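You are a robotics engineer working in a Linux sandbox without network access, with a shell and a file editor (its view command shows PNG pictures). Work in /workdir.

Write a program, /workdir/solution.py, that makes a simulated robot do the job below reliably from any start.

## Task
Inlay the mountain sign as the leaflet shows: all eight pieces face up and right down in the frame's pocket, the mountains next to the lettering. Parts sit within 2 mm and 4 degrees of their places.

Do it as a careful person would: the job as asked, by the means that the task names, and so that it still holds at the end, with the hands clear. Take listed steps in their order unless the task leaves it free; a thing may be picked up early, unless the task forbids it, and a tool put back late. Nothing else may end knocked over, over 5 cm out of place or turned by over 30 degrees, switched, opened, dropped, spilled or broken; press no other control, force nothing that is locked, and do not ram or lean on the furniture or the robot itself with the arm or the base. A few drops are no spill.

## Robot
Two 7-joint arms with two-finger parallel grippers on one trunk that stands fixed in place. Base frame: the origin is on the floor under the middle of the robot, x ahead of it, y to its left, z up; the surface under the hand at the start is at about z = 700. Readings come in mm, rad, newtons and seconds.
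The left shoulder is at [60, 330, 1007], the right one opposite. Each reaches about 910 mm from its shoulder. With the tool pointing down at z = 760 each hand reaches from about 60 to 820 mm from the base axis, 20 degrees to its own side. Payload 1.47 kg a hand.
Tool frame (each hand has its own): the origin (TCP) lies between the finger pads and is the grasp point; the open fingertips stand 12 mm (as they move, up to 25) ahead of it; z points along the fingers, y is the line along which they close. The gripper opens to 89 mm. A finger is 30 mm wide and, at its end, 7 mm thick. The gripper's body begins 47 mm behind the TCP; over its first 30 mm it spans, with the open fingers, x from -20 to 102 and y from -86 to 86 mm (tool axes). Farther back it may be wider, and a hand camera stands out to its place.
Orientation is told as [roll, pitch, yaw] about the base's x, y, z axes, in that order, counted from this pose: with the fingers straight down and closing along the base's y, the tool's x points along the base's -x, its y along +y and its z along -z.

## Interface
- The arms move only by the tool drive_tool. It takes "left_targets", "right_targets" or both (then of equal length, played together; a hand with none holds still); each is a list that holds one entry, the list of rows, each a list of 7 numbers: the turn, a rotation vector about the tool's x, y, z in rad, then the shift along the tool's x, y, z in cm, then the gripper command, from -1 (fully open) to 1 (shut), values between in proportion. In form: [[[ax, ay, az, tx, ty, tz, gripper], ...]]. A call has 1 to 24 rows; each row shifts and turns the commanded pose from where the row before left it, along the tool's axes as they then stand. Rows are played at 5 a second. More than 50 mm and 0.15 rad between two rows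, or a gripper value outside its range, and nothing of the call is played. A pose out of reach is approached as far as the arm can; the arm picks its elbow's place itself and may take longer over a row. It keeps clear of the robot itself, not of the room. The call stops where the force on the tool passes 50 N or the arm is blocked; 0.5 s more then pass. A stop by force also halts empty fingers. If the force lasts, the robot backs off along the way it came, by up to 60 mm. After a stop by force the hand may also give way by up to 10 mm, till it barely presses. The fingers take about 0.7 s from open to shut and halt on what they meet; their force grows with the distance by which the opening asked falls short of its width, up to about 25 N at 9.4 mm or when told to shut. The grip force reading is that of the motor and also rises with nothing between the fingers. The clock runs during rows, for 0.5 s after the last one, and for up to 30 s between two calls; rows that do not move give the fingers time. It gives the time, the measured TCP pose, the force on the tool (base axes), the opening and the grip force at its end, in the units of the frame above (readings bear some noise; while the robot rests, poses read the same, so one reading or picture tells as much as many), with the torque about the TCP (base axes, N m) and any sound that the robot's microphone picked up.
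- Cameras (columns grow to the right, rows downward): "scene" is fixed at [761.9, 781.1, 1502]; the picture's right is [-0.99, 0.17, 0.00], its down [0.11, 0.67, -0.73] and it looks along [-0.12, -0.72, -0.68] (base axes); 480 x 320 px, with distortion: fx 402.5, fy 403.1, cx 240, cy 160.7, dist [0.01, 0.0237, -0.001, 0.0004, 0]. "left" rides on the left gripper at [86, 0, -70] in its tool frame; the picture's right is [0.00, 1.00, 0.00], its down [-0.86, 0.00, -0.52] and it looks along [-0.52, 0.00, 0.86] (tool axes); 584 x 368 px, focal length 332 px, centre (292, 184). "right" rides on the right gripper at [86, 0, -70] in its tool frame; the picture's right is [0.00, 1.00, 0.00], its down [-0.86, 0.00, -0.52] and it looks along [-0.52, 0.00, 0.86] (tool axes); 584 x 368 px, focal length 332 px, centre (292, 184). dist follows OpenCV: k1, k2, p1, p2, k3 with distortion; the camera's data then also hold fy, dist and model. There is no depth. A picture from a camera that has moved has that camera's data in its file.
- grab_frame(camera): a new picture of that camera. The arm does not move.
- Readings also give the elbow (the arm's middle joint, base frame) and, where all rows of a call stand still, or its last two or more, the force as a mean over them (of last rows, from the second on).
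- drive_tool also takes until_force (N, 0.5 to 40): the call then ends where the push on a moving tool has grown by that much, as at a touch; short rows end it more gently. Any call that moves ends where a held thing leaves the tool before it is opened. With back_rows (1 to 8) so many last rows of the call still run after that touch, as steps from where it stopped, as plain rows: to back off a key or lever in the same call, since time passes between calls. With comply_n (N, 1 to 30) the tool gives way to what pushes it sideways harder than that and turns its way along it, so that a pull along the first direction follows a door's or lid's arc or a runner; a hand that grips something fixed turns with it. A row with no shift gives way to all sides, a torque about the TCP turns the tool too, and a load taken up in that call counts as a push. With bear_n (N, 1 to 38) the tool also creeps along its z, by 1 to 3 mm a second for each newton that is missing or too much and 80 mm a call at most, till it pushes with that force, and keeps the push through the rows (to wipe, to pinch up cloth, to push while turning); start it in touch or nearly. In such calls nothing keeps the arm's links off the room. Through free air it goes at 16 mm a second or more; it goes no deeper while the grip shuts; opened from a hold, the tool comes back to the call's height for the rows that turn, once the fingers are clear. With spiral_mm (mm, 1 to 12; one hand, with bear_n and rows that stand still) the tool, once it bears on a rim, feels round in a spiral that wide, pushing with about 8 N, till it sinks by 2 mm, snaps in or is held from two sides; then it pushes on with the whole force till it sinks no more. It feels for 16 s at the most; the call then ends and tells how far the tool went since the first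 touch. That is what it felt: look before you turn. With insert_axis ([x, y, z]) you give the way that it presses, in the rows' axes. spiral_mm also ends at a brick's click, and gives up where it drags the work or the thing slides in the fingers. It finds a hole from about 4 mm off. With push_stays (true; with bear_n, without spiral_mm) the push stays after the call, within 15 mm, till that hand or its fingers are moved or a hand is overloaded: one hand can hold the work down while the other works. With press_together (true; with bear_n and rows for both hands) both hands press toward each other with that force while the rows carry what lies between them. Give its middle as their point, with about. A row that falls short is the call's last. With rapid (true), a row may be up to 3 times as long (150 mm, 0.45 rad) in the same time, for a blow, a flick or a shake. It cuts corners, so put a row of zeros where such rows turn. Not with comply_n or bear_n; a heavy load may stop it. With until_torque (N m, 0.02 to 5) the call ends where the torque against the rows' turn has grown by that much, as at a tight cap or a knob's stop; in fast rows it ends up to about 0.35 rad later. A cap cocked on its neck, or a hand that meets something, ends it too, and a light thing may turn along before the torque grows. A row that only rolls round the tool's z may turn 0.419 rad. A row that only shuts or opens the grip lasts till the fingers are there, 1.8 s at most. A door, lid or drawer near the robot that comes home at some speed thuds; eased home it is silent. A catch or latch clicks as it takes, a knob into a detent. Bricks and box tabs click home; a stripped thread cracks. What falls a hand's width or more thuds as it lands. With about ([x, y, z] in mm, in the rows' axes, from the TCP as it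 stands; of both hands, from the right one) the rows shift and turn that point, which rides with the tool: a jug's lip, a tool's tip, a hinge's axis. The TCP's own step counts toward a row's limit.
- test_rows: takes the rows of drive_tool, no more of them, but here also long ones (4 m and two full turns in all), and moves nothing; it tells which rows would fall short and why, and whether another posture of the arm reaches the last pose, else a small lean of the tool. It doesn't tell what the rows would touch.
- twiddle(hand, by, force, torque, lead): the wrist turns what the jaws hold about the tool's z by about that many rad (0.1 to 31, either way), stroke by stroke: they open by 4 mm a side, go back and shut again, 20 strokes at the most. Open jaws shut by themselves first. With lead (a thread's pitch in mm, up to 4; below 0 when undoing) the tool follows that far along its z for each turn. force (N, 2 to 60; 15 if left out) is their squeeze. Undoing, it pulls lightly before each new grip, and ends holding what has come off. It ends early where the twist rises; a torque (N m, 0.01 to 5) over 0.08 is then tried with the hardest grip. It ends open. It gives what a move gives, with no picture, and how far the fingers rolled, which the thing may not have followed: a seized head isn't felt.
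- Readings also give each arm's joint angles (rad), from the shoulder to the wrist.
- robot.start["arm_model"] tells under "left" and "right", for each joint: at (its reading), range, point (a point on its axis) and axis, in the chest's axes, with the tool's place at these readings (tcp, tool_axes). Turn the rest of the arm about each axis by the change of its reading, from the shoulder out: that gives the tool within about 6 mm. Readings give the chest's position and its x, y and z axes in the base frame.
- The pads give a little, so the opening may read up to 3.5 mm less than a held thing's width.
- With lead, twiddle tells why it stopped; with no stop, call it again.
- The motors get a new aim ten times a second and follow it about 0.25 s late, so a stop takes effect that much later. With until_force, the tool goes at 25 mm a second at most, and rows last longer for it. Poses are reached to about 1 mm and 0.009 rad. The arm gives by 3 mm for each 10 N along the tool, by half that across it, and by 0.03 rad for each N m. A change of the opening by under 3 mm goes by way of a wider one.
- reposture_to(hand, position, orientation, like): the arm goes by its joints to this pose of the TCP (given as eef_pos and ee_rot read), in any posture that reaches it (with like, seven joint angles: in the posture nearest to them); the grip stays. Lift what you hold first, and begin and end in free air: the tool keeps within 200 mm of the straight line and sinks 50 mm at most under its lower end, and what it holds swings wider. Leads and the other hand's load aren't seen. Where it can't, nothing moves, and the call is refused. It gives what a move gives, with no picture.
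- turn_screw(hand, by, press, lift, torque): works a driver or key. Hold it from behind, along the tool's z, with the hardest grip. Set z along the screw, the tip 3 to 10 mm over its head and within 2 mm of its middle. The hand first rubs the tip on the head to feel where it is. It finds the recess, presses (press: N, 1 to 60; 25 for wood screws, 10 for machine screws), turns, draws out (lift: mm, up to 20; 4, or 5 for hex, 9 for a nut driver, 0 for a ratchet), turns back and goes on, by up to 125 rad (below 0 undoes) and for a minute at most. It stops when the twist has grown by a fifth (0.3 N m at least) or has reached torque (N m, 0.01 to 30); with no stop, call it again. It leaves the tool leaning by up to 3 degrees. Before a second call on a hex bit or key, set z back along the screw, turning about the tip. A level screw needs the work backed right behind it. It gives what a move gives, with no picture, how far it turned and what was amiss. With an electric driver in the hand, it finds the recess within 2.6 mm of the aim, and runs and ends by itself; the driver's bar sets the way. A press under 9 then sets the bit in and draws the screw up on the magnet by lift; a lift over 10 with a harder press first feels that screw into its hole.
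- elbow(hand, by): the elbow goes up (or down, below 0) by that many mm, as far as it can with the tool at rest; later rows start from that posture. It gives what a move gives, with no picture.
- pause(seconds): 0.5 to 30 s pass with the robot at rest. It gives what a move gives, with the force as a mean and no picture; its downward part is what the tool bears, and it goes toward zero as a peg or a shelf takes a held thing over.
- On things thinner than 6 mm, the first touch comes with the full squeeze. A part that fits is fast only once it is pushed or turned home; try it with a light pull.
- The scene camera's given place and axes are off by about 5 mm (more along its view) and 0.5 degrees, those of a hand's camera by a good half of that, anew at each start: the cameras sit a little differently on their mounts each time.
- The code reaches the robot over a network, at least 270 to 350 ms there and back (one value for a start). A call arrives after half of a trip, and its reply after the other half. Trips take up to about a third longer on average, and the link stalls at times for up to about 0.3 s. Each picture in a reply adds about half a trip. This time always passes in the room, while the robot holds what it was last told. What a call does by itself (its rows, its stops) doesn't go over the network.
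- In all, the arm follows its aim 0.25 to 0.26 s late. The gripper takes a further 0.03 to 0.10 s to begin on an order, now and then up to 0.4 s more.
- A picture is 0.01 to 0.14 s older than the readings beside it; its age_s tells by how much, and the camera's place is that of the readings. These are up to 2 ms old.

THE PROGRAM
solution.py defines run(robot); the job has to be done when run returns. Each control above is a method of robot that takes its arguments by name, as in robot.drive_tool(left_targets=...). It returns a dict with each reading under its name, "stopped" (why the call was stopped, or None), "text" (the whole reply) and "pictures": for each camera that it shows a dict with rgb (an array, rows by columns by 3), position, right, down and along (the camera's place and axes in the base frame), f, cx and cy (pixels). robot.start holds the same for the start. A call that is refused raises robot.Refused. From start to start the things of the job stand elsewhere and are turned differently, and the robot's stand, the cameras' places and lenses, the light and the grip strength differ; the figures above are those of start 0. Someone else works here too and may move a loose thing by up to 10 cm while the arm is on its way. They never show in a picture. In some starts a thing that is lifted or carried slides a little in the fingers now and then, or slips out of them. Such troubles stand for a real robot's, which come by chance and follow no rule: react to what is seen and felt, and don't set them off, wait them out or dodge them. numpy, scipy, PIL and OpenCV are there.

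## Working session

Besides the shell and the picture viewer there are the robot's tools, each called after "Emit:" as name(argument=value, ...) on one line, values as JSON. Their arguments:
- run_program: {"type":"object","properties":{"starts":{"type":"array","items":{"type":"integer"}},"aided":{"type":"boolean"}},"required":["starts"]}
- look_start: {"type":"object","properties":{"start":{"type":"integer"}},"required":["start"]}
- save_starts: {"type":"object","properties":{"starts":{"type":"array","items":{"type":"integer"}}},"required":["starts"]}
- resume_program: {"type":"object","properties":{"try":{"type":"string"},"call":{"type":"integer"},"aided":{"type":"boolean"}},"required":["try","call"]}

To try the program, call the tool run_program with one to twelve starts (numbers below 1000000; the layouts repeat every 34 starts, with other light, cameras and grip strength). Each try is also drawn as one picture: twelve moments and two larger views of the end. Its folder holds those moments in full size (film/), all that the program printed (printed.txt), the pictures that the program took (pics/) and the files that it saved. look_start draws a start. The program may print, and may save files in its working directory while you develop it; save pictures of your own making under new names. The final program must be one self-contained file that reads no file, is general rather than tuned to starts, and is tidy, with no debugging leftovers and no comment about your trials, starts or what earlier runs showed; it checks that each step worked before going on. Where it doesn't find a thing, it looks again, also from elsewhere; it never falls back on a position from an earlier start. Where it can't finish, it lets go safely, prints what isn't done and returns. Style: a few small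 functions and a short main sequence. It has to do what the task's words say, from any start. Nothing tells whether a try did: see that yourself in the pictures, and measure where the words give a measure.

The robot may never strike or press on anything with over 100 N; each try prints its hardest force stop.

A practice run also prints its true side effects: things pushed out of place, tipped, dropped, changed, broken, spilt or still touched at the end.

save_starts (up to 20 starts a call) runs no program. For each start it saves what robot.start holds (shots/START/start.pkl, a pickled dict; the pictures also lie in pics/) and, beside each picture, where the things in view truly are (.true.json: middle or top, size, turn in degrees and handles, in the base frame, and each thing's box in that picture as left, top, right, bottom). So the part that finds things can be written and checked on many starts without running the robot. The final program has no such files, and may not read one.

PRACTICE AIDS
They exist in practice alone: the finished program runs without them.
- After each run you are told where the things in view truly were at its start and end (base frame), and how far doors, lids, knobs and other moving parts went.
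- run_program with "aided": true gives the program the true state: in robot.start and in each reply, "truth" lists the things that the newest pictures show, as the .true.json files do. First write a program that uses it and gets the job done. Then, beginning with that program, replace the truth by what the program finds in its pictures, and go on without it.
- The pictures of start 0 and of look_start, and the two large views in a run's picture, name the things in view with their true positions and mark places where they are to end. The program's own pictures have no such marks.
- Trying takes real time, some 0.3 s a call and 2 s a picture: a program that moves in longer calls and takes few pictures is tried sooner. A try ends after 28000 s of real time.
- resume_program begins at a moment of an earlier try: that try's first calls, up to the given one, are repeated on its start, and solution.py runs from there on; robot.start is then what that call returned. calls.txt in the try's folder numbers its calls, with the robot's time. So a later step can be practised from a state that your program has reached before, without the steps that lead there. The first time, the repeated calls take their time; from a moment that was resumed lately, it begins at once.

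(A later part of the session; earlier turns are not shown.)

Emit:
run_program(starts=[0,17,22,1,2,3,4,5])

```text
start 0: the program ran to its end; ended at 755 s after 395 calls; force stops 0; side effects: none; picture: runs/015_start0/film.png
truly, at the start (base frame, mm): maple sign frame middle [589.0, -118.0, 710.0], turned -121.0 degrees; brown mountain piece middle [486.0, -264.0, 712.0], turned 119.0 degrees; blue sky piece middle [370.0, -93.0, 709.0], turned -105.0 degrees; red mountain piece middle [585.0, 115.0, 712.0], turned -136.0 degrees; blue sky piece middle [648.0, 180.0, 709.0], turned -112.0 degrees; brown mountain piece middle [425.0, -29.0, 712.0], turned -149.0 degrees; blue sky piece middle [654.0, 36.0, 709.0], turned -126.0 degrees; red mountain piece middle [782.0, -72.0, 712.0], turned -137.0 degrees; blue sky piece middle [490.0, 20.0, 709.0], turned -143.0 degrees; cast cap lifter middle [745.0, 147.0, 711.0], turned -121.0 degrees
truly, at the end (base frame, mm): maple sign frame middle [612.0, -90.0, 710.0], turned -121.0 degrees; brown mountain piece middle [638.0, -36.0, 725.0], turned -121.0 degrees; blue sky piece middle [665.0, -52.0, 722.0], turned -121.0 degrees; red mountain piece middle [617.0, -70.0, 725.0], turned -121.0 degrees; blue sky piece middle [650.0, -90.0, 722.0], turned -121.0 degrees; brown mountain piece middle [593.0, -101.0, 725.0], turned -121.0 degrees; blue sky piece middle [630.0, -124.0, 722.0], turned -121.0 degrees; red mountain piece middle [572.0, -135.0, 725.0], turned -121.0 degrees; blue sky piece middle [601.0, -154.0, 722.0], turned -121.0 degrees
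truly, parts that move: sanding disc turns from 0 (shut) to 360 (open) degrees: 0 at the start, 0 to 0 on the way, 0 at the end
ght <641.8 -135.1 799.8 az -31.1 z -0.00,0.01> stretch 539 roll -2.29/-2.07
[349 669s]   watch blue sky piece 3 0.84 <0.3 0.3 0.0 yaw -0.0 tilt -0.0,0.3>
[349 669s]   track frame [1.00] <0.4 -1.8 -0.0 yaw -0.0 tilt 0.0,-0.0>
[354 676s]   watch blue sky piece 3 0.54 <-0.4 -0.3 -0.0 yaw 0.0 tilt 0.0,-0.0>
[354 676s]   slid? 0.43 22.96 <0.2 0.1 1.7 yaw 0.2 tilt 0.1,-9.7>
[354 676s]   track frame [1.00] <0.1 -0.7 -0.0 yaw 0.0 tilt 0.0,-0.0>
[357 681s] aimed <-0.1 -1.2 2.5 yaw -0.2 tilt -0.4,0.1> 4.53 [3.30 -0.30 0.20] False
[358 683s] entered <-0.8 -1.9 -2.5 yaw -0.4 tilt -0.5,0.1> -0.47 [1.80 -1.20 2.60] False
[359 685s] rested <-0.8 -1.8 -2.4 yaw -0.2 tilt -0.5,-0.1> -0.51 [0.80 2.10 2.60] False
[363 693s] touched -0.22 [0.60 -0.30 1.10] stopped in row 12 (right hand): the force on the tool changed by as mu
[364 695s] PLAN blue sky piece 4 right 0.00 39.70 57.70 <-2.1 9.5 36.6 az -90.0 z 0.00,0.00> None
[367 704s]   at right <499.1 5.1 793.3 az 127.0 z 0.01,-0.00> stretch 476 roll 1.58/1.42
[368 704s]   track blue sky piece 4 [0.92] <-0.2 0.6 0.0 yaw -0.1 tilt 0.0,-0.0>
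[372 713s] gripped 39.60 39.70 <0.0 -0.9 0.4 yaw -0.3 tilt -0.2,-0.4> [0.50 0.00 -0.10]
[373 716s]   at right <499.8 5.1 800.8 az 126.5 z -0.00,0.00> stretch 479 roll 1.58/1.43
[374 716s]   watch blue sky piece 4 0.76 <-0.6 0.2 0.0 yaw -0.0 tilt 0.0,-0.7>
[375 719s]   at right <615.7 -166.0 798.4 az 149.3 z 0.01,-0.01> stretch 504 roll 0.84/0.68
[376 719s]   watch blue sky piece 4 0.82 <-0.0 -0.1 0.0 yaw -0.0 tilt -0.0,-0.3>
[376 719s]   track frame [0.90] <0.5 -0.3 -0.0 yaw -0.2 tilt 0.0,-0.0>
[379 725s] entered <3.5 1.8 6.6 yaw 0.1 tilt 0.2,0.1> 8.00 [0.30 0.60 -0.10] True
[381 727s]   watch blue sky piece 4 0.37 <-0.3 0.2 0.0 yaw 0.0 tilt -0.0,0.2>
[381 727s]   slid? 0.93 11.65 <0.3 -0.1 -3.7 yaw 0.0 tilt -0.1,3.8>
[381 727s]   track frame [0.81] <-0.1 -0.2 -0.0 yaw -0.1 tilt -0.0,-0.0>
[384 732s]   watch blue sky piece 4 0.85 <-0.0 0.2 0.0 yaw -0.0 tilt -0.0,0.2>
[384 732s]   track frame [0.92] <-0.1 -0.4 -0.0 yaw -0.0 tilt -0.0,0.0>
[386 735s] aimed <-1.0 -1.1 2.0 yaw 0.2 tilt 0.3,0.2> 6.07 [-0.10 -1.70 -0.90] False
[387 738s] entered <-1.7 -0.2 -4.0 yaw 0.1 tilt 0.2,0.3> 0.08 [0.20 -3.10 0.30] False
[388 740s] rested <-0.8 -1.1 -3.8 yaw 0.1 tilt 0.1,0.2> 0.26 [1.40 -0.50 0.50] False
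[392 748s] touched -0.49 [-0.60 0.00 0.70] stopped in row 12 (right hand): the force on the tool changed by as mu
[394 754s]   at right <308.9 -347.6 1039.3 az 140.4 z 0.00,-0.00> stretch 328 roll 0.62/0.93

start 17: the program ran to its end; ended at 807 s after 413 calls; force stops 0; side effects: none; picture: runs/015_start17/film.png
truly, at the start (base frame, mm): maple sign frame middle [647.0, -112.0, 710.0], turned -133.0 degrees; brown mountain piece middle [560.0, -246.0, 712.0], turned -108.0 degrees; blue sky piece middle [455.0, -144.0, 709.0], turned -110.0 degrees; red mountain piece middle [631.0, 91.0, 712.0], turned -145.0 degrees; blue sky piece middle [717.0, 187.0, 709.0], turned -114.0 degrees; brown mountain piece middle [477.0, -29.0, 712.0], turned -121.0 degrees; blue sky piece middle [763.0, 18.0, 709.0], turned -132.0 degrees; red mountain piece middle [851.0, -50.0, 712.0], turned -146.0 degrees; blue sky piece middle [562.0, 0.0, 709.0], turned -146.0 degrees; cast cap lifter middle [816.0, 147.0, 711.0], turned -121.0 degrees
truly, at the end (base frame, mm): maple sign frame middle [645.0, -110.0, 710.0], turned -133.0 degrees; brown mountain piece middle [682.0, -62.0, 725.0], turned -133.0 degrees; blue sky piece middle [705.0, -84.0, 722.0], turned -133.0 degrees; red mountain piece middle [654.0, -91.0, 725.0], turned -133.0 degrees; blue sky piece middle [683.0, -117.0, 722.0], turned -133.0 degrees; brown mountain piece middle [623.0, -118.0, 725.0], turned -133.0 degrees; blue sky piece middle [654.0, -145.0, 722.0], turned -133.0 degrees; red mountain piece middle [596.0, -147.0, 725.0], turned -133.0 degrees; blue sky piece middle [562.0, 0.0, 709.0], turned -146.0 degrees
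e [0.61 0.48 0.00 0.00] <643.2 -110.2 699.7 yaw -133.3 tilt 0.0,-0.0>
[371 719s]   at right <310.6 -344.8 1040.2 az 80.1 z 0.00,0.00> stretch 330 roll 1.68/1.78
[374 722s] frame [] None
[377 728s]   at right <502.0 -307.7 1042.3 az 75.2 z -0.00,-0.00> stretch 464 roll 1.88/1.89
[378 728s] frame [0.65 0.00 0.00 0.00 0.00 0.00] <643.4 -110.7 699.7 yaw -133.1 tilt 0.0,0.0>
[380 734s]   at right <709.1 -183.2 892.6 az 149.7 z 0.00,0.00> stretch 603 roll 0.75/0.78
[383 738s]   at right <653.2 -233.8 882.7 az 89.9 z -0.00,0.15> stretch 534 roll 1.59/1.57
[386 744s]   at right <645.3 -121.9 928.5 az 105.0 z 0.13,-0.46> stretch 586 roll 1.96/1.93
[387 744s] found blue sky piece 4 0.87 <562.9 -8.3 699.7 yaw -145.8 tilt -0.0,-0.0>
[387 744s] located blue sky piece 3 0.93 <657.5 -147.9 713.1 yaw -133.3 tilt -0.9,-1.3> <-1.1 -1.4 0.5 yaw -0.2 tilt -0.9,-1.3>
Looking again: no clear way.
[389 753s]   at right <609.1 -216.0 957.0 az 74.7 z 0.00,0.00> stretch 523 roll 2.04/2.00
[390 753s] frame [0.76 0.00 0.00 0.00 0.00 0.00] <643.2 -110.1 699.7 yaw -133.1 tilt 0.0,0.0>
[392 760s]   at right <707.6 -182.3 892.1 az 150.3 z -0.00,-0.00> stretch 603 roll 0.74/0.76
[395 764s]   at right <653.5 -233.4 881.8 az 89.9 z 0.00,0.15> stretch 533 roll 1.59/1.55
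[398 770s]   at right <646.0 -120.5 928.9 az 105.3 z 0.12,-0.47> stretch 589 roll 1.95/1.91
[399 770s] found blue sky piece 4 0.86 <563.0 -8.4 699.7 yaw -145.8 tilt -0.0,-0.0>
[399 770s] located blue sky piece 3 0.93 <657.7 -148.2 713.0 yaw -133.2 tilt -0.8,-1.0> <-0.7 -0.6 0.3 yaw -0.1 tilt -0.8,-1.0>
Looking again: no clear way.
[401 778s]   at right <608.4 -217.4 955.3 az 74.8 z 0.00,-0.00> stretch 520 roll 2.04/2.00
[402 778s] frame [0.76 0.00 0.00 0.00 0.00 0.00] <643.4 -110.0 699.7 yaw -133.2 tilt 0.0,-0.0>
[404 785s]   at right <707.9 -181.1 893.0 az 150.0 z -0.01,0.00> stretch 605 roll 0.75/0.75
[407 789s]   at right <654.3 -233.9 881.9 az 90.3 z 0.00,0.15> stretch 534 roll 1.58/1.53
[410 795s]   at right <645.9 -121.9 929.2 az 104.8 z 0.12,-0.46> stretch 588 roll 1.96/1.91
[411 795s] found blue sky piece 4 0.86 <563.0 -8.3 699.7 yaw -145.9 tilt -0.0,-0.0>
[411 795s] located blue sky piece 3 0.91 <657.6 -148.3 713.3 yaw -133.4 tilt -0.7,-1.0> <-0.5 -0.6 0.6 yaw -0.1 tilt -0.7,-1.0>
Looking again: no clear way.
Giving up: too many tries.
[412 805s]   at right <309.7 -346.6 1040.1 az 70.1 z -0.00,0.00> stretch 330 roll 1.85/2.14
Not done: the blue sky piece 3 is not inlaid.
Not done: the blue sky piece 4 is not inlaid.

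start 22: the program ran to its end; ended at 857 s after 437 calls; force stops 0; side effects: none; picture: runs/015_start22/film.png
truly, at the start (base frame, mm): maple sign frame middle [654.0, -32.0, 710.0], turned -135.0 degrees; brown mountain piece middle [489.0, -90.0, 712.0], turned -126.0 degrees; blue sky piece middle [443.0, -22.0, 709.0], turned 133.0 degrees; red mountain piece middle [660.0, 168.0, 712.0], turned -145.0 degrees; blue sky piece middle [732.0, 261.0, 709.0], turned -129.0 degrees; brown mountain piece middle [512.0, 63.0, 712.0], turned -138.0 degrees; blue sky piece middle [756.0, 106.0, 709.0], turned -137.0 degrees; red mountain piece middle [819.0, 45.0, 712.0], turned -150.0 degrees; blue sky piece middle [589.0, 114.0, 709.0], turned -126.0 degrees
truly, at the end (base frame, mm): maple sign frame middle [657.0, -27.0, 710.0], turned -136.0 degrees; brown mountain piece middle [695.0, 18.0, 725.0], turned -136.0 degrees; blue sky piece middle [718.0, -4.0, 722.0], turned -135.0 degrees; red mountain piece middle [667.0, -10.0, 725.0], turned -136.0 degrees; blue sky piece middle [696.0, -40.0, 726.0], turned -132.0 degrees; brown mountain piece middle [636.0, -34.0, 725.0], turned -136.0 degrees; blue sky piece middle [756.0, 106.0, 709.0], turned -137.0 degrees; red mountain piece middle [607.0, -62.0, 725.0], turned -136.0 degrees; blue sky piece middle [589.0, 114.0, 709.0], turned -126.0 degrees
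left <621.3 -70.5 879.6 az 15.1 z 0.15,0.04> stretch 601 roll 2.16/2.01
[400 761s] found blue sky piece 3 0.94 <760.5 104.9 699.5 yaw -137.1 tilt -0.0,0.0>
[400 761s] found blue sky piece 4 0.88 <594.2 108.7 699.5 yaw -126.8 tilt -0.0,-0.0>
[400 761s] located blue sky piece 2 0.88 <700.0 -45.3 717.5 yaw -132.2 tilt -0.5,9.8> <0.5 4.8 4.9 yaw 3.8 tilt -0.5,9.8>
Looking again: no way to get hold of the blue sky piece 2.
[403 774s] frame [0.84 0.00 0.00] <657.3 -25.9 699.5 yaw -136.0 tilt -0.0,0.0>
[405 779s]   at left <700.0 -33.4 898.9 az 104.9 z 0.10,-0.37> stretch 609 roll 1.04/0.92
[408 784s]   at left <621.3 -70.2 879.4 az 15.3 z 0.15,0.04> stretch 600 roll 2.16/2.01
[412 787s] found blue sky piece 3 0.94 <760.5 104.9 699.5 yaw -137.1 tilt -0.0,0.0>
[412 787s] found blue sky piece 4 0.92 <594.1 108.7 699.5 yaw -126.6 tilt -0.0,-0.0>
[412 787s] located blue sky piece 2 0.88 <699.6 -45.4 717.9 yaw -132.1 tilt -0.2,9.2> <1.0 4.6 5.4 yaw 3.9 tilt -0.2,9.2>
Looking again: no way to get hold of the blue sky piece 2.
[415 803s] frame [0.85 0.00 0.00] <657.2 -25.9 699.5 yaw -136.0 tilt -0.0,0.0>
[417 808s]   at left <699.7 -31.0 898.4 az 105.1 z 0.10,-0.38> stretch 606 roll 1.05/0.93
[420 813s]   at left <620.5 -70.4 880.2 az 14.9 z 0.14,0.04> stretch 601 roll 2.17/2.03
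[424 816s] found blue sky piece 3 0.94 <760.4 105.2 699.5 yaw -137.0 tilt -0.0,0.0>
[424 816s] found blue sky piece 4 0.89 <594.3 109.4 699.5 yaw -126.8 tilt -0.0,-0.0>
[424 816s] located blue sky piece 2 0.89 <699.6 -45.1 718.0 yaw -132.1 tilt -0.3,9.2> <0.7 4.4 5.4 yaw 4.0 tilt -0.3,9.2>
Looking again: no way to get hold of the blue sky piece 2.
[427 828s] frame [0.84 0.00 0.00] <657.4 -25.9 699.5 yaw -136.0 tilt -0.0,0.0>
[429 833s]   at left <701.2 -30.9 899.4 az 104.8 z 0.10,-0.38> stretch 608 roll 1.05/0.95
[432 838s]   at left <620.8 -69.4 879.7 az 15.4 z 0.14,0.04> stretch 601 roll 2.17/2.04
[436 841s] found blue sky piece 3 0.93 <760.5 105.1 699.5 yaw -137.0 tilt -0.0,0.0>
[436 841s] found blue sky piece 4 0.90 <594.2 108.9 699.5 yaw -126.7 tilt -0.0,-0.0>
[436 841s] located blue sky piece 2 0.89 <700.0 -45.1 717.4 yaw -132.2 tilt -0.4,10.2> <0.6 4.7 4.9 yaw 3.8 tilt -0.4,10.2>
Looking again: no way to get hold of the blue sky piece 2.
Giving up: too many tries.
[437 857s]   at left <310.3 345.4 1042.5 az 50.0 z -0.00,0.00> stretch 332 roll 2.33/2.37
Not done: the blue sky piece 2 is not inlaid.
Not done: the blue sky piece 3 is not inlaid.
Not done: the blue sky piece 4 is not inlaid.

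start 1: the program ran to its end; ended at 716 s after 368 calls; force stops 0; side effects: none; picture: runs/015_start1/film.png
truly, at the start (base frame, mm): maple sign frame middle [629.0, -247.0, 710.0], turned -141.0 degrees; brown mountain piece middle [466.0, -295.0, 712.0], turned -123.0 degrees; blue sky piece middle [381.0, -212.0, 709.0], turned -10.0 degrees; red mountain piece middle [617.0, 7.0, 712.0], turned -157.0 degrees; blue sky piece middle [682.0, 80.0, 709.0], turned -112.0 degrees; brown mountain piece middle [473.0, -147.0, 712.0], turned -146.0 degrees; blue sky piece middle [710.0, -91.0, 709.0], turned -165.0 degrees; red mountain piece middle [806.0, -189.0, 712.0], turned -145.0 degrees; blue sky piece middle [550.0, -36.0, 709.0], turned -150.0 degrees
truly, at the end (base frame, mm): maple sign frame middle [631.0, -244.0, 710.0], turned -141.0 degrees; brown mountain piece middle [675.0, -201.0, 725.0], turned -141.0 degrees; blue sky piece middle [695.0, -227.0, 722.0], turned -141.0 degrees; red mountain piece middle [644.0, -226.0, 725.0], turned -141.0 degrees; blue sky piece middle [668.0, -257.0, 722.0], turned -141.0 degrees; brown mountain piece middle [610.0, -248.0, 725.0], turned -141.0 degrees; blue sky piece middle [637.0, -282.0, 722.0], turned -141.0 degrees; red mountain piece middle [579.0, -273.0, 725.0], turned -141.0 degrees; blue sky piece middle [601.0, -300.0, 722.0], turned -141.0 degrees
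truly, parts that move: sanding disc turns from 0 (shut) to 360 (open) degrees: 0 at the start, 0 to 0 on the way, 0 at the end
2.0 -101.7 799.6 az -74.5 z -0.00,0.00> stretch 617 roll -1.51/-1.50
[331 643s]   watch blue sky piece 3 0.89 <1.5 0.0 0.0 yaw -0.0 tilt -0.0,0.8>
[332 646s]   at right <644.3 -295.6 799.7 az -51.7 z -0.01,0.02> stretch 512 roll -2.20/-2.18
[333 646s]   watch blue sky piece 3 0.82 <0.5 0.2 -0.0 yaw -0.0 tilt -0.0,0.0>
[333 646s]   track frame [0.98] <0.2 0.0 0.1 yaw 0.2 tilt -0.0,0.0>
[336 652s]   watch blue sky piece 3 0.68 <-0.4 -0.4 0.0 yaw -0.0 tilt -0.0,0.0>
[336 652s]   slid? 0.40 26.08 <0.2 0.4 1.6 yaw 0.3 tilt 0.0,-10.5>
[336 652s]   track frame [0.93] <-0.1 0.2 0.0 yaw -0.0 tilt -0.0,0.0>
[338 656s] aimed <0.1 -1.5 2.2 yaw -0.3 tilt 0.1,0.0> 4.24 [-0.30 0.30 -0.50] False
[339 658s] entered <-0.2 -1.0 -2.4 yaw -0.3 tilt -0.0,0.1> -0.33 [0.10 0.20 2.30] False
[340 660s] rested <0.5 -0.4 -2.2 yaw -0.1 tilt 0.1,0.0> -0.16 [0.00 0.80 0.10] False
[344 667s] touched -0.20 [0.20 -0.70 0.00] stopped in row 12 (right hand): the force on the tool changed by as mu
[345 670s] PLAN blue sky piece 4 right 0.00 39.70 57.70 <-2.1 9.5 36.6 az 90.0 z 0.00,0.00> None
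[347 674s]   at right <558.0 -51.9 795.5 az -59.4 z 0.00,-0.00> stretch 495 roll -1.59/-1.57
[348 674s]   track blue sky piece 4 [0.95] <0.7 0.5 0.0 yaw -0.1 tilt 0.0,0.0>
[351 682s] gripped 39.50 39.70 <-0.1 -0.3 -0.1 yaw 0.1 tilt 0.1,-0.0> [0.00 -0.40 -0.40]
[352 684s]   at right <559.0 -53.8 800.3 az -59.9 z 0.00,-0.00> stretch 496 roll -1.59/-1.55
[353 684s]   watch blue sky piece 4 0.73 <1.9 -0.6 0.0 yaw 0.0 tilt 0.0,0.7>
[353 684s]   slid? 0.81 1.06 <2.0 -0.4 -0.2 yaw 0.2 tilt 0.2,1.6>
[354 689s]   at right <613.0 -319.7 798.1 az -50.9 z -0.01,0.01> stretch 480 roll -2.25/-2.24
[355 689s]   watch blue sky piece 4 0.83 <0.0 -0.1 0.0 yaw 0.0 tilt 0.0,0.4>
[355 689s]   track frame [0.93] <0.0 -0.1 -0.0 yaw -0.0 tilt -0.0,-0.0>
[359 695s]   watch blue sky piece 4 0.68 <-0.0 -0.0 0.0 yaw 0.0 tilt 0.0,0.0>
[359 695s]   slid? 0.44 30.96 <-0.5 4.8 -2.0 yaw -0.0 tilt -0.1,-7.6>
[359 695s]   track frame [1.00] <-0.3 -0.1 -0.0 yaw -0.0 tilt -0.0,-0.0>
[360 698s] aimed <-0.3 -0.4 2.0 yaw 0.0 tilt 0.4,-0.0> 3.55 [-0.70 -1.30 0.40] False
[361 700s] entered <-0.2 -0.5 -1.5 yaw 0.0 tilt 0.3,0.0> 0.07 [-1.70 -0.60 2.70] False
[362 702s] rested <-0.2 -0.5 -1.5 yaw 0.0 tilt 0.3,0.0> 0.07 [-1.60 -0.30 1.80] False
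[366 710s] touched -0.30 [0.40 0.00 0.10] stopped in row 12 (right hand): the force on the tool changed by as mu
[368 716s]   at right <308.1 -347.1 1039.0 az -59.9 z 0.00,-0.00> stretch 327 roll -2.16/-2.15

start 2: the program ran to its end; ended at 450 s after 228 calls; force stops 0; side effects: none; picture: runs/015_start2/film.png
truly, at the start (base frame, mm): maple sign frame middle [618.0, -158.0, 710.0], turned -135.0 degrees; brown mountain piece middle [509.0, -276.0, 712.0], turned -171.0 degrees; blue sky piece middle [381.0, -151.0, 709.0], turned -158.0 degrees; red mountain piece middle [610.0, 96.0, 712.0], turned -144.0 degrees; blue sky piece middle [686.0, 167.0, 709.0], turned -130.0 degrees; brown mountain piece middle [501.0, -57.0, 712.0], turned 62.0 degrees; blue sky piece middle [702.0, -30.0, 709.0], turned -129.0 degrees; red mountain piece middle [827.0, -121.0, 712.0], turned -137.0 degrees; blue sky piece middle [589.0, 21.0, 709.0], turned -129.0 degrees; cast cap lifter middle [780.0, 112.0, 711.0], turned -121.0 degrees; cast cap lifter middle [872.0, 175.0, 711.0], turned -133.0 degrees
truly, at the end (base frame, mm): maple sign frame middle [618.0, -158.0, 710.0], turned -135.0 degrees; brown mountain piece middle [658.0, -115.0, 725.0], turned -134.0 degrees; blue sky piece middle [381.0, -151.0, 709.0], turned -158.0 degrees; red mountain piece middle [509.0, -11.0, 712.0], turned -111.0 degrees; blue sky piece middle [686.0, 167.0, 709.0], turned -130.0 degrees; brown mountain piece middle [496.0, -59.0, 712.0], turned 67.0 degrees; blue sky piece middle [702.0, -30.0, 709.0], turned -129.0 degrees; red mountain piece middle [827.0, -121.0, 712.0], turned -137.0 degrees; blue sky piece middle [589.0, 21.0, 709.0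], turned -129.0 degrees
 z -0.01,0.00>
Looking again: no way to get hold of the red mountain piece 2.
[204 391s]   at right <560.8 -255.3 956.2 az 60.3 z -0.00,0.00> stretch 474 roll 2.24/2.14
[205 391s] frame [0.94 0.24 0.00 0.00 0.00 0.00] <616.2 -158.5 699.3 yaw -134.9 tilt 0.0,-0.0>
[207 397s]   at right <536.8 -18.5 901.0 az 165.0 z 0.19,-0.05> stretch 482 roll 1.01/0.90
[210 402s]   at right <513.1 -96.9 883.1 az 89.7 z 0.01,0.15> stretch 432 roll 1.89/1.78
[214 405s] found blue sky piece 3 0.92 <705.2 -32.8 699.3 yaw -129.1 tilt -0.0,0.0>
[214 405s] found blue sky piece 1 0.90 <384.6 -159.4 699.3 yaw -157.8 tilt 0.0,-0.0>
[214 405s] found brown mountain piece 3 0.87 <499.5 -59.8 699.3 yaw 67.8 tilt -0.0,-0.0>
[214 405s] found blue sky piece 4 0.87 <592.8 13.5 699.3 yaw -129.5 tilt -0.0,-0.0>
[214 405s] found blue sky piece 2 0.77 <688.4 160.9 699.3 yaw -129.7 tilt -0.0,0.0>
[214 405s] located red mountain piece 2 0.91 <514.1 -12.7 722.7 az 68.7 z -0.00,0.00> <-9.7 -162.8 10.4 az -156.4 z -0.00,-0.00>
Looking again: no way to get hold of the red mountain piece 2.
[216 421s]   at right <561.8 -254.6 957.9 az 59.8 z 0.00,0.00> stretch 474 roll 2.24/2.15
[217 421s] frame [0.94 0.00 0.00 0.00 0.00 0.00] <616.3 -158.5 699.3 yaw -134.9 tilt 0.0,-0.0>
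[219 427s]   at right <536.5 -19.1 900.2 az 165.2 z 0.20,-0.05> stretch 479 roll 1.02/0.90
[222 432s]   at right <512.2 -97.8 883.2 az 90.0 z -0.00,0.15> stretch 433 roll 1.88/1.77
[226 435s] found blue sky piece 3 0.92 <705.3 -33.0 699.3 yaw -129.1 tilt -0.0,0.0>
[226 435s] found blue sky piece 2 0.90 <688.8 160.9 699.3 yaw -129.6 tilt -0.0,-0.0>
[226 435s] found blue sky piece 1 0.89 <384.8 -159.4 699.3 yaw -157.8 tilt 0.0,-0.0>
[226 435s] found blue sky piece 4 0.85 <592.9 13.4 699.3 yaw -129.5 tilt 0.0,-0.0>
[226 435s] found brown mountain piece 3 0.80 <499.6 -60.0 699.3 yaw 67.5 tilt -0.0,-0.0>
[226 435s] located red mountain piece 2 0.86 <514.0 -12.8 722.8 az 68.5 z 0.01,-0.00> <-9.3 -162.9 10.5 az -156.6 z -0.01,0.01>
Looking again: no way to get hold of the red mountain piece 2.
Giving up: too many tries.
[227 448s]   at right <308.5 -347.3 1041.5 az 39.7 z 0.00,-0.00> stretch 330 roll 2.38/2.80
Not done: the red mountain piece 2 is not inlaid.
Not done: the brown mountain piece 3 is not inlaid.
Not done: the red mountain piece 4 is not inlaid.
Not done: the blue sky piece 1 is not inlaid.
Not done: the blue sky piece 2 is not inlaid.
Not done: the blue sky piece 3 is not inlaid.
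Not done: the blue sky piece 4 is not inlaid.

start 3: the program ran to its end; ended at 989 s after 543 calls; force stops 0; side effects: none; picture: runs/015_start3/film.png
truly, at the start (base frame, mm): maple sign frame middle [632.0, -100.0, 710.0], turned -132.0 degrees; brown mountain piece middle [479.0, -172.0, 712.0], turned -120.0 degrees; blue sky piece middle [416.0, -85.0, 709.0], turned 126.0 degrees; red mountain piece middle [614.0, 117.0, 712.0], turned -158.0 degrees; blue sky piece middle [690.0, 159.0, 709.0], turned -132.0 degrees; brown mountain piece middle [509.0, -5.0, 712.0], turned -119.0 degrees; blue sky piece middle [693.0, 54.0, 709.0], turned -140.0 degrees; red mountain piece middle [794.0, -6.0, 712.0], turned -154.0 degrees; blue sky piece middle [554.0, 57.0, 709.0], turned -120.0 degrees; cast cap lifter middle [780.0, 182.0, 711.0], turned -121.0 degrees
truly, at the end (base frame, mm): maple sign frame middle [622.0, -90.0, 710.0], turned -133.0 degrees; brown mountain piece middle [659.0, -42.0, 725.0], turned -133.0 degrees; blue sky piece middle [682.0, -63.0, 722.0], turned -133.0 degrees; red mountain piece middle [631.0, -71.0, 725.0], turned -133.0 degrees; blue sky piece middle [660.0, -97.0, 722.0], turned -133.0 degrees; brown mountain piece middle [601.0, -97.0, 725.0], turned -133.0 degrees; blue sky piece middle [633.0, -126.0, 722.0], turned -133.0 degrees; red mountain piece middle [574.0, -126.0, 725.0], turned -133.0 degrees; blue sky piece middle [599.0, -150.0, 722.0], turned -133.0 degrees
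9 908s]   watch blue sky piece 3 0.74 <-1.4 0.3 0.1 yaw 0.0 tilt 0.0,0.6>
[499 908s]   slid? 0.88 2.19 <-1.8 1.8 -1.2 yaw -0.3 tilt -0.2,2.2>
[500 912s]   at right <641.3 -139.6 797.7 az -43.0 z -0.01,0.00> stretch 539 roll -2.08/-1.97
[501 912s]   watch blue sky piece 3 0.74 <0.2 0.4 0.0 yaw 0.0 tilt -0.0,0.2>
[501 912s]   slid? 0.89 1.38 <0.1 1.5 -1.0 yaw -0.0 tilt -0.0,1.1>
[501 912s]   track frame [1.00] <0.1 -0.6 -0.0 yaw 0.0 tilt 0.0,-0.0>
[506 920s]   watch blue sky piece 3 0.60 <-0.5 -0.3 -0.0 yaw -0.0 tilt -0.0,-0.1>
[506 920s]   slid? 0.36 32.69 <0.0 1.1 1.6 yaw -0.0 tilt 0.0,-11.9>
[506 920s]   track frame [0.98] <-0.1 -0.0 -0.0 yaw 0.0 tilt 0.0,-0.0>
[509 925s] aimed <0.2 -0.8 2.3 yaw -0.1 tilt 0.1,0.4> 3.60 [3.90 -1.00 -0.10] False
[510 927s] entered <0.7 -0.6 -1.3 yaw -0.1 tilt 0.0,0.4> -0.01 [3.30 -0.30 0.60] False
[511 929s] rested <0.3 -0.7 -1.2 yaw -0.0 tilt 0.2,0.2> 0.06 [-0.30 -1.60 1.90] False
[515 937s] touched -0.22 [0.00 0.50 0.60] stopped in row 13 (right hand): the force on the tool changed by as mu
[516 939s] PLAN blue sky piece 4 right 0.00 39.70 57.70 <-2.1 9.5 36.6 az 90.0 z 0.00,0.00> None
[518 942s]   at right <570.3 48.0 795.8 az -30.3 z -0.00,-0.00> stretch 561 roll -1.98/-1.82
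[519 942s]   track blue sky piece 4 [0.97] <0.1 -0.4 -0.0 yaw 0.0 tilt 0.0,0.0>
[525 954s] gripped 39.70 39.70 <0.7 -0.5 0.2 yaw 0.2 tilt 0.3,-0.0> [0.50 0.20 0.50]
[526 956s]   at right <570.4 50.7 799.9 az -30.3 z -0.00,-0.00> stretch 563 roll -1.97/-1.82
[527 956s]   watch blue sky piece 4 0.94 <-0.6 0.6 -0.0 yaw -0.0 tilt 0.0,0.1>
[528 960s]   at right <611.0 -166.3 799.8 az -42.4 z 0.00,-0.00> stretch 500 roll -2.11/-1.99
[529 960s]   watch blue sky piece 4 0.95 <0.0 -0.1 0.0 yaw 0.0 tilt 0.0,0.5>
[529 960s]   track frame [1.00] <0.3 -0.3 -0.0 yaw -0.3 tilt -0.0,0.0>
[534 968s]   watch blue sky piece 4 0.61 <0.1 -0.2 -0.0 yaw -0.0 tilt -0.0,0.1>
[534 968s]   slid? 0.56 20.96 <1.3 7.7 -6.0 yaw -0.1 tilt 0.0,-1.2>
[534 968s]   track frame [0.95] <-0.0 -0.3 -0.0 yaw 0.0 tilt -0.0,-0.0>
[535 970s] aimed <-0.3 -0.1 2.4 yaw -0.2 tilt 0.2,0.1> 4.04 [0.40 -3.40 -0.20] False
[536 973s] entered <0.1 -0.6 -1.6 yaw -0.2 tilt 0.2,0.1> 0.04 [-0.20 -3.20 2.20] False
[537 975s] rested <-0.0 -0.6 -1.7 yaw -0.2 tilt 0.0,0.1> -0.06 [-1.30 -1.60 2.70] False
[541 982s] touched -0.02 [-0.50 0.80 1.00] stopped in row 12 (right hand): the force on the tool changed by as mu
[543 989s]   at right <308.3 -349.4 1044.9 az -69.9 z -0.00,-0.00> stretch 333 roll -2.00/-2.04

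start 4: the program ran to its end; ended at 979 s after 530 calls; force stops 0; side effects: none; picture: runs/015_start4/film.png
truly, at the start (base frame, mm): maple sign frame middle [643.0, -97.0, 710.0], turned -151.0 degrees; brown mountain piece middle [461.0, -157.0, 712.0], turned -121.0 degrees; blue sky piece middle [384.0, -65.0, 709.0], turned -150.0 degrees; red mountain piece middle [608.0, 168.0, 712.0], turned -140.0 degrees; blue sky piece middle [687.0, 240.0, 709.0], turned -130.0 degrees; brown mountain piece middle [452.0, 8.0, 712.0], turned -145.0 degrees; blue sky piece middle [712.0, 52.0, 709.0], turned -131.0 degrees; red mountain piece middle [818.0, -40.0, 712.0], turned -135.0 degrees; blue sky piece middle [541.0, 38.0, 709.0], turned -132.0 degrees
truly, at the end (base frame, mm): maple sign frame middle [641.0, -95.0, 710.0], turned -151.0 degrees; brown mountain piece middle [691.0, -60.0, 725.0], turned -151.0 degrees; blue sky piece middle [706.0, -87.0, 722.0], turned -151.0 degrees; red mountain piece middle [656.0, -79.0, 725.0], turned -151.0 degrees; blue sky piece middle [675.0, -113.0, 722.0], turned -151.0 degrees; brown mountain piece middle [619.0, -95.0, 725.0], turned -151.0 degrees; blue sky piece middle [640.0, -132.0, 722.0], turned -151.0 degrees; red mountain piece middle [585.0, -114.0, 725.0], turned -151.0 degrees; blue sky piece middle [600.0, -144.0, 722.0], turned -151.0 degrees
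86 900s]   watch blue sky piece 3 0.70 <-1.0 0.6 0.0 yaw -0.0 tilt 0.0,0.2>
[486 900s]   slid? 0.89 1.19 <-1.1 0.9 -0.3 yaw -0.3 tilt -0.2,1.0>
[487 904s]   at right <643.2 -147.6 798.4 az -60.7 z 0.00,0.01> stretch 536 roll -1.79/-1.93
[488 904s]   watch blue sky piece 3 0.83 <0.0 0.0 -0.0 yaw 0.0 tilt 0.0,0.1>
[488 904s]   track frame [0.98] <-0.2 -1.6 0.0 yaw 0.1 tilt -0.0,0.0>
[493 911s]   watch blue sky piece 3 0.60 <-0.1 -0.2 0.0 yaw 0.0 tilt 0.0,0.2>
[493 911s]   slid? 0.47 25.67 <0.4 -0.5 2.7 yaw 0.1 tilt 0.1,-10.1>
[493 911s]   track frame [1.00] <-0.1 -0.5 -0.0 yaw -0.1 tilt 0.0,-0.0>
[497 916s] aimed <-0.2 -1.5 1.9 yaw -0.3 tilt -0.1,0.1> 3.73 [3.00 -1.50 -0.50] False
[498 919s] entered <0.9 -0.9 -2.1 yaw -0.3 tilt -0.1,0.1> -0.25 [1.50 -2.30 2.90] False
[499 921s] rested <0.6 -1.0 -2.1 yaw -0.1 tilt 0.0,0.1> -0.27 [-0.60 -3.00 3.30] False
[503 928s] touched -0.27 [-0.20 0.00 0.80] stopped in row 11 (right hand): the force on the tool changed by as mu
[504 930s] PLAN blue sky piece 4 right 0.00 39.70 57.70 <-2.1 9.5 36.6 az 90.0 z 0.00,0.00> None
[506 934s]   at right <554.7 27.4 796.3 az -42.1 z 0.00,0.00> stretch 535 roll -1.78/-1.85
[507 934s]   track blue sky piece 4 [0.97] <0.2 -1.0 0.0 yaw -0.0 tilt -0.0,-0.0>
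[511 942s] gripped 39.70 39.70 <-0.1 -0.4 -0.5 yaw -0.0 tilt 0.0,0.0> [-0.70 -0.70 0.50]
[512 945s]   at right <554.1 26.9 801.5 az -42.1 z 0.00,0.00> stretch 535 roll -1.78/-1.85
[513 945s]   watch blue sky piece 4 0.73 <-0.4 0.6 0.0 yaw 0.0 tilt 0.0,0.1>
[513 945s]   slid? 0.75 0.20 <-0.4 0.7 -0.0 yaw 0.1 tilt -0.0,0.2>
[514 949s]   at right <606.0 -164.9 800.1 az -60.8 z -0.00,0.00> stretch 497 roll -1.79/-1.92
[515 949s]   watch blue sky piece 4 0.58 <-0.7 -0.5 -0.0 yaw -0.0 tilt 0.0,0.2>
[515 949s]   slid? 0.94 5.58 <-0.1 0.8 -2.0 yaw 0.1 tilt 0.1,4.1>
[515 949s]   track frame [0.92] <0.7 -1.3 -0.0 yaw -0.5 tilt -0.0,-0.0>
[520 956s]   watch blue sky piece 4 0.95 <0.0 -0.1 -0.0 yaw -0.0 tilt 0.0,0.4>
[520 956s]   track frame [1.00] <-0.2 -0.0 -0.0 yaw 0.1 tilt 0.0,0.0>
[521 959s] aimed <-0.8 0.2 1.8 yaw -0.1 tilt -0.0,0.4> 4.54 [0.00 -1.10 -0.10] False
[522 961s] entered <-1.3 0.8 -3.3 yaw -0.2 tilt -0.3,0.4> -0.55 [-2.50 -1.40 5.20] False
[523 963s] rested <-0.2 0.1 -3.3 yaw -0.2 tilt -0.1,0.4> -0.56 [2.10 -0.40 0.30] False
[527 971s] touched -0.37 [0.00 0.40 1.40] stopped in row 11 (right hand): the force on the tool changed by as mu
[529 978s]   at right <309.4 -348.7 1038.6 az -59.7 z 0.00,0.00> stretch 328 roll -2.18/-1.95

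start 5: the program ran to its end; ended at 229 s after 122 calls; force stops 0; side effects: sign hill is still touched; picture: runs/015_start5/film.png
truly, at the start (base frame, mm): maple sign frame middle [614.0, -8.0, 710.0], turned -145.0 degrees; brown mountain piece middle [565.0, -171.0, 712.0], turned -133.0 degrees; blue sky piece middle [398.0, 27.0, 709.0], turned 66.0 degrees; red mountain piece middle [595.0, 207.0, 712.0], turned -131.0 degrees; blue sky piece middle [651.0, 271.0, 709.0], turned -90.0 degrees; brown mountain piece middle [466.0, 56.0, 712.0], turned -134.0 degrees; blue sky piece middle [709.0, 137.0, 709.0], turned -121.0 degrees; red mountain piece middle [835.0, 31.0, 712.0], turned -134.0 degrees; blue sky piece middle [509.0, 139.0, 709.0], turned -148.0 degrees
truly, at the end (base frame, mm): maple sign frame middle [614.0, -8.0, 710.0], turned -145.0 degrees; brown mountain piece middle [562.0, -169.0, 776.0], turned -133.0 degrees; blue sky piece middle [398.0, 27.0, 709.0], turned 66.0 degrees; red mountain piece middle [595.0, 207.0, 712.0], turned -131.0 degrees; blue sky piece middle [651.0, 271.0, 709.0], turned -90.0 degrees; brown mountain piece middle [466.0, 56.0, 712.0], turned -134.0 degrees; blue sky piece middle [709.0, 137.0, 709.0], turned -121.0 degrees; red mountain piece middle [835.0, 31.0, 712.0], turned -134.0 degrees; blue sky piece middle [509.0, 139.0, 709.0], turned -148.0 degrees
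15.7 136.1 699.3 yaw -121.2 tilt -0.0,-0.0>
[94 160s] found brown mountain piece 1 0.88 <557.5 -167.6 699.3 yaw -133.1 tilt 0.0,-0.0>
[94 160s] found red mountain piece 4 0.75 <833.6 38.5 699.3 yaw -134.2 tilt -0.0,0.0>
[94 160s] PLAN brown mountain piece 1 right 0.58 39.70 57.70 <-2.6 -5.0 37.5 az 90.0 z -0.00,0.09> <534.1 -143.6 699.3 yaw -144.9 tilt 0.0,0.0>
[97 178s]   at right <552.0 -160.5 797.1 az -42.8 z 0.07,-0.06> stretch 435 roll -1.93/-1.80
[98 178s]   track brown mountain piece 1 [0.93] <-0.0 0.2 0.0 yaw -0.4 tilt -0.0,0.0>
Looking again: the fingers met something beside the brown mountain piece 1.
[102 192s]   at right <540.8 69.8 952.2 az -44.9 z 0.00,-0.00> stretch 582 roll -1.66/-1.51
[103 192s] frame [0.96 0.00 0.00] <616.0 -8.1 699.3 yaw -145.1 tilt -0.0,-0.0>
[105 198s]   at right <535.1 -154.9 896.5 az -30.1 z -0.17,0.10> stretch 485 roll -2.40/-2.29
[108 202s]   at right <474.1 -167.6 879.3 az -0.1 z 0.15,0.00> stretch 353 roll -2.68/-2.71
[112 205s] found blue sky piece 3 0.93 <716.9 137.4 699.3 yaw -121.9 tilt -0.0,0.0>
[112 205s] found brown mountain piece 1 0.89 <558.0 -166.8 699.3 yaw -132.9 tilt -0.0,0.0>
[112 205s] PLAN brown mountain piece 1 right 0.67 39.70 51.70 <-2.6 -5.0 37.5 az 90.0 z -0.00,0.09> <594.1 132.4 699.3 yaw -87.8 tilt 0.0,0.0>
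[114 216s]   at right <551.6 -158.8 795.5 az -42.7 z 0.06,-0.06> stretch 436 roll -1.94/-1.78
[115 216s]   track brown mountain piece 1 [0.76 0.76] <1.1 0.3 0.0 yaw -0.5 tilt -0.0,0.0>
[120 225s] gripped 39.90 39.70 <-0.0 -0.6 -0.4 yaw 0.0 tilt 0.4,0.0> [-1.00 1.40 -0.10]
[121 228s]   at right <552.4 -160.7 801.3 az -43.4 z 0.06,-0.06> stretch 438 roll -1.94/-1.78
[122 228s]   watch brown mountain piece 1 0.67 <0.8 1.3 0.0 yaw 0.0 tilt -0.0,0.5>
[122 228s]   slid? 0.86 1.77 <0.9 1.9 0.0 yaw -0.2 tilt 0.2,1.3>
Looking again: no clear way.
Looking again: no clear way.
Looking again: no clear way.
Looking again: no clear way.
Looking again: no clear way.
Giving up: too many tries.
Looking again: no clear way.
Looking again: no clear way.
Looking again: no clear way.
Not done: the hand could not be drawn back.
Not done: the brown mountain piece 1 is not inlaid.
Not done: the red mountain piece 2 is not inlaid.
Not done: the brown mountain piece 3 is not inlaid.
Not done: the red mountain piece 4 is not inlaid.
Not done: the blue sky piece 1 is not inlaid.
Not done: the blue sky piece 2 is not inlaid.
Not done: the blue sky piece 3 is not inlaid.
Not done: the blue sky piece 4 is not inlaid.
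```

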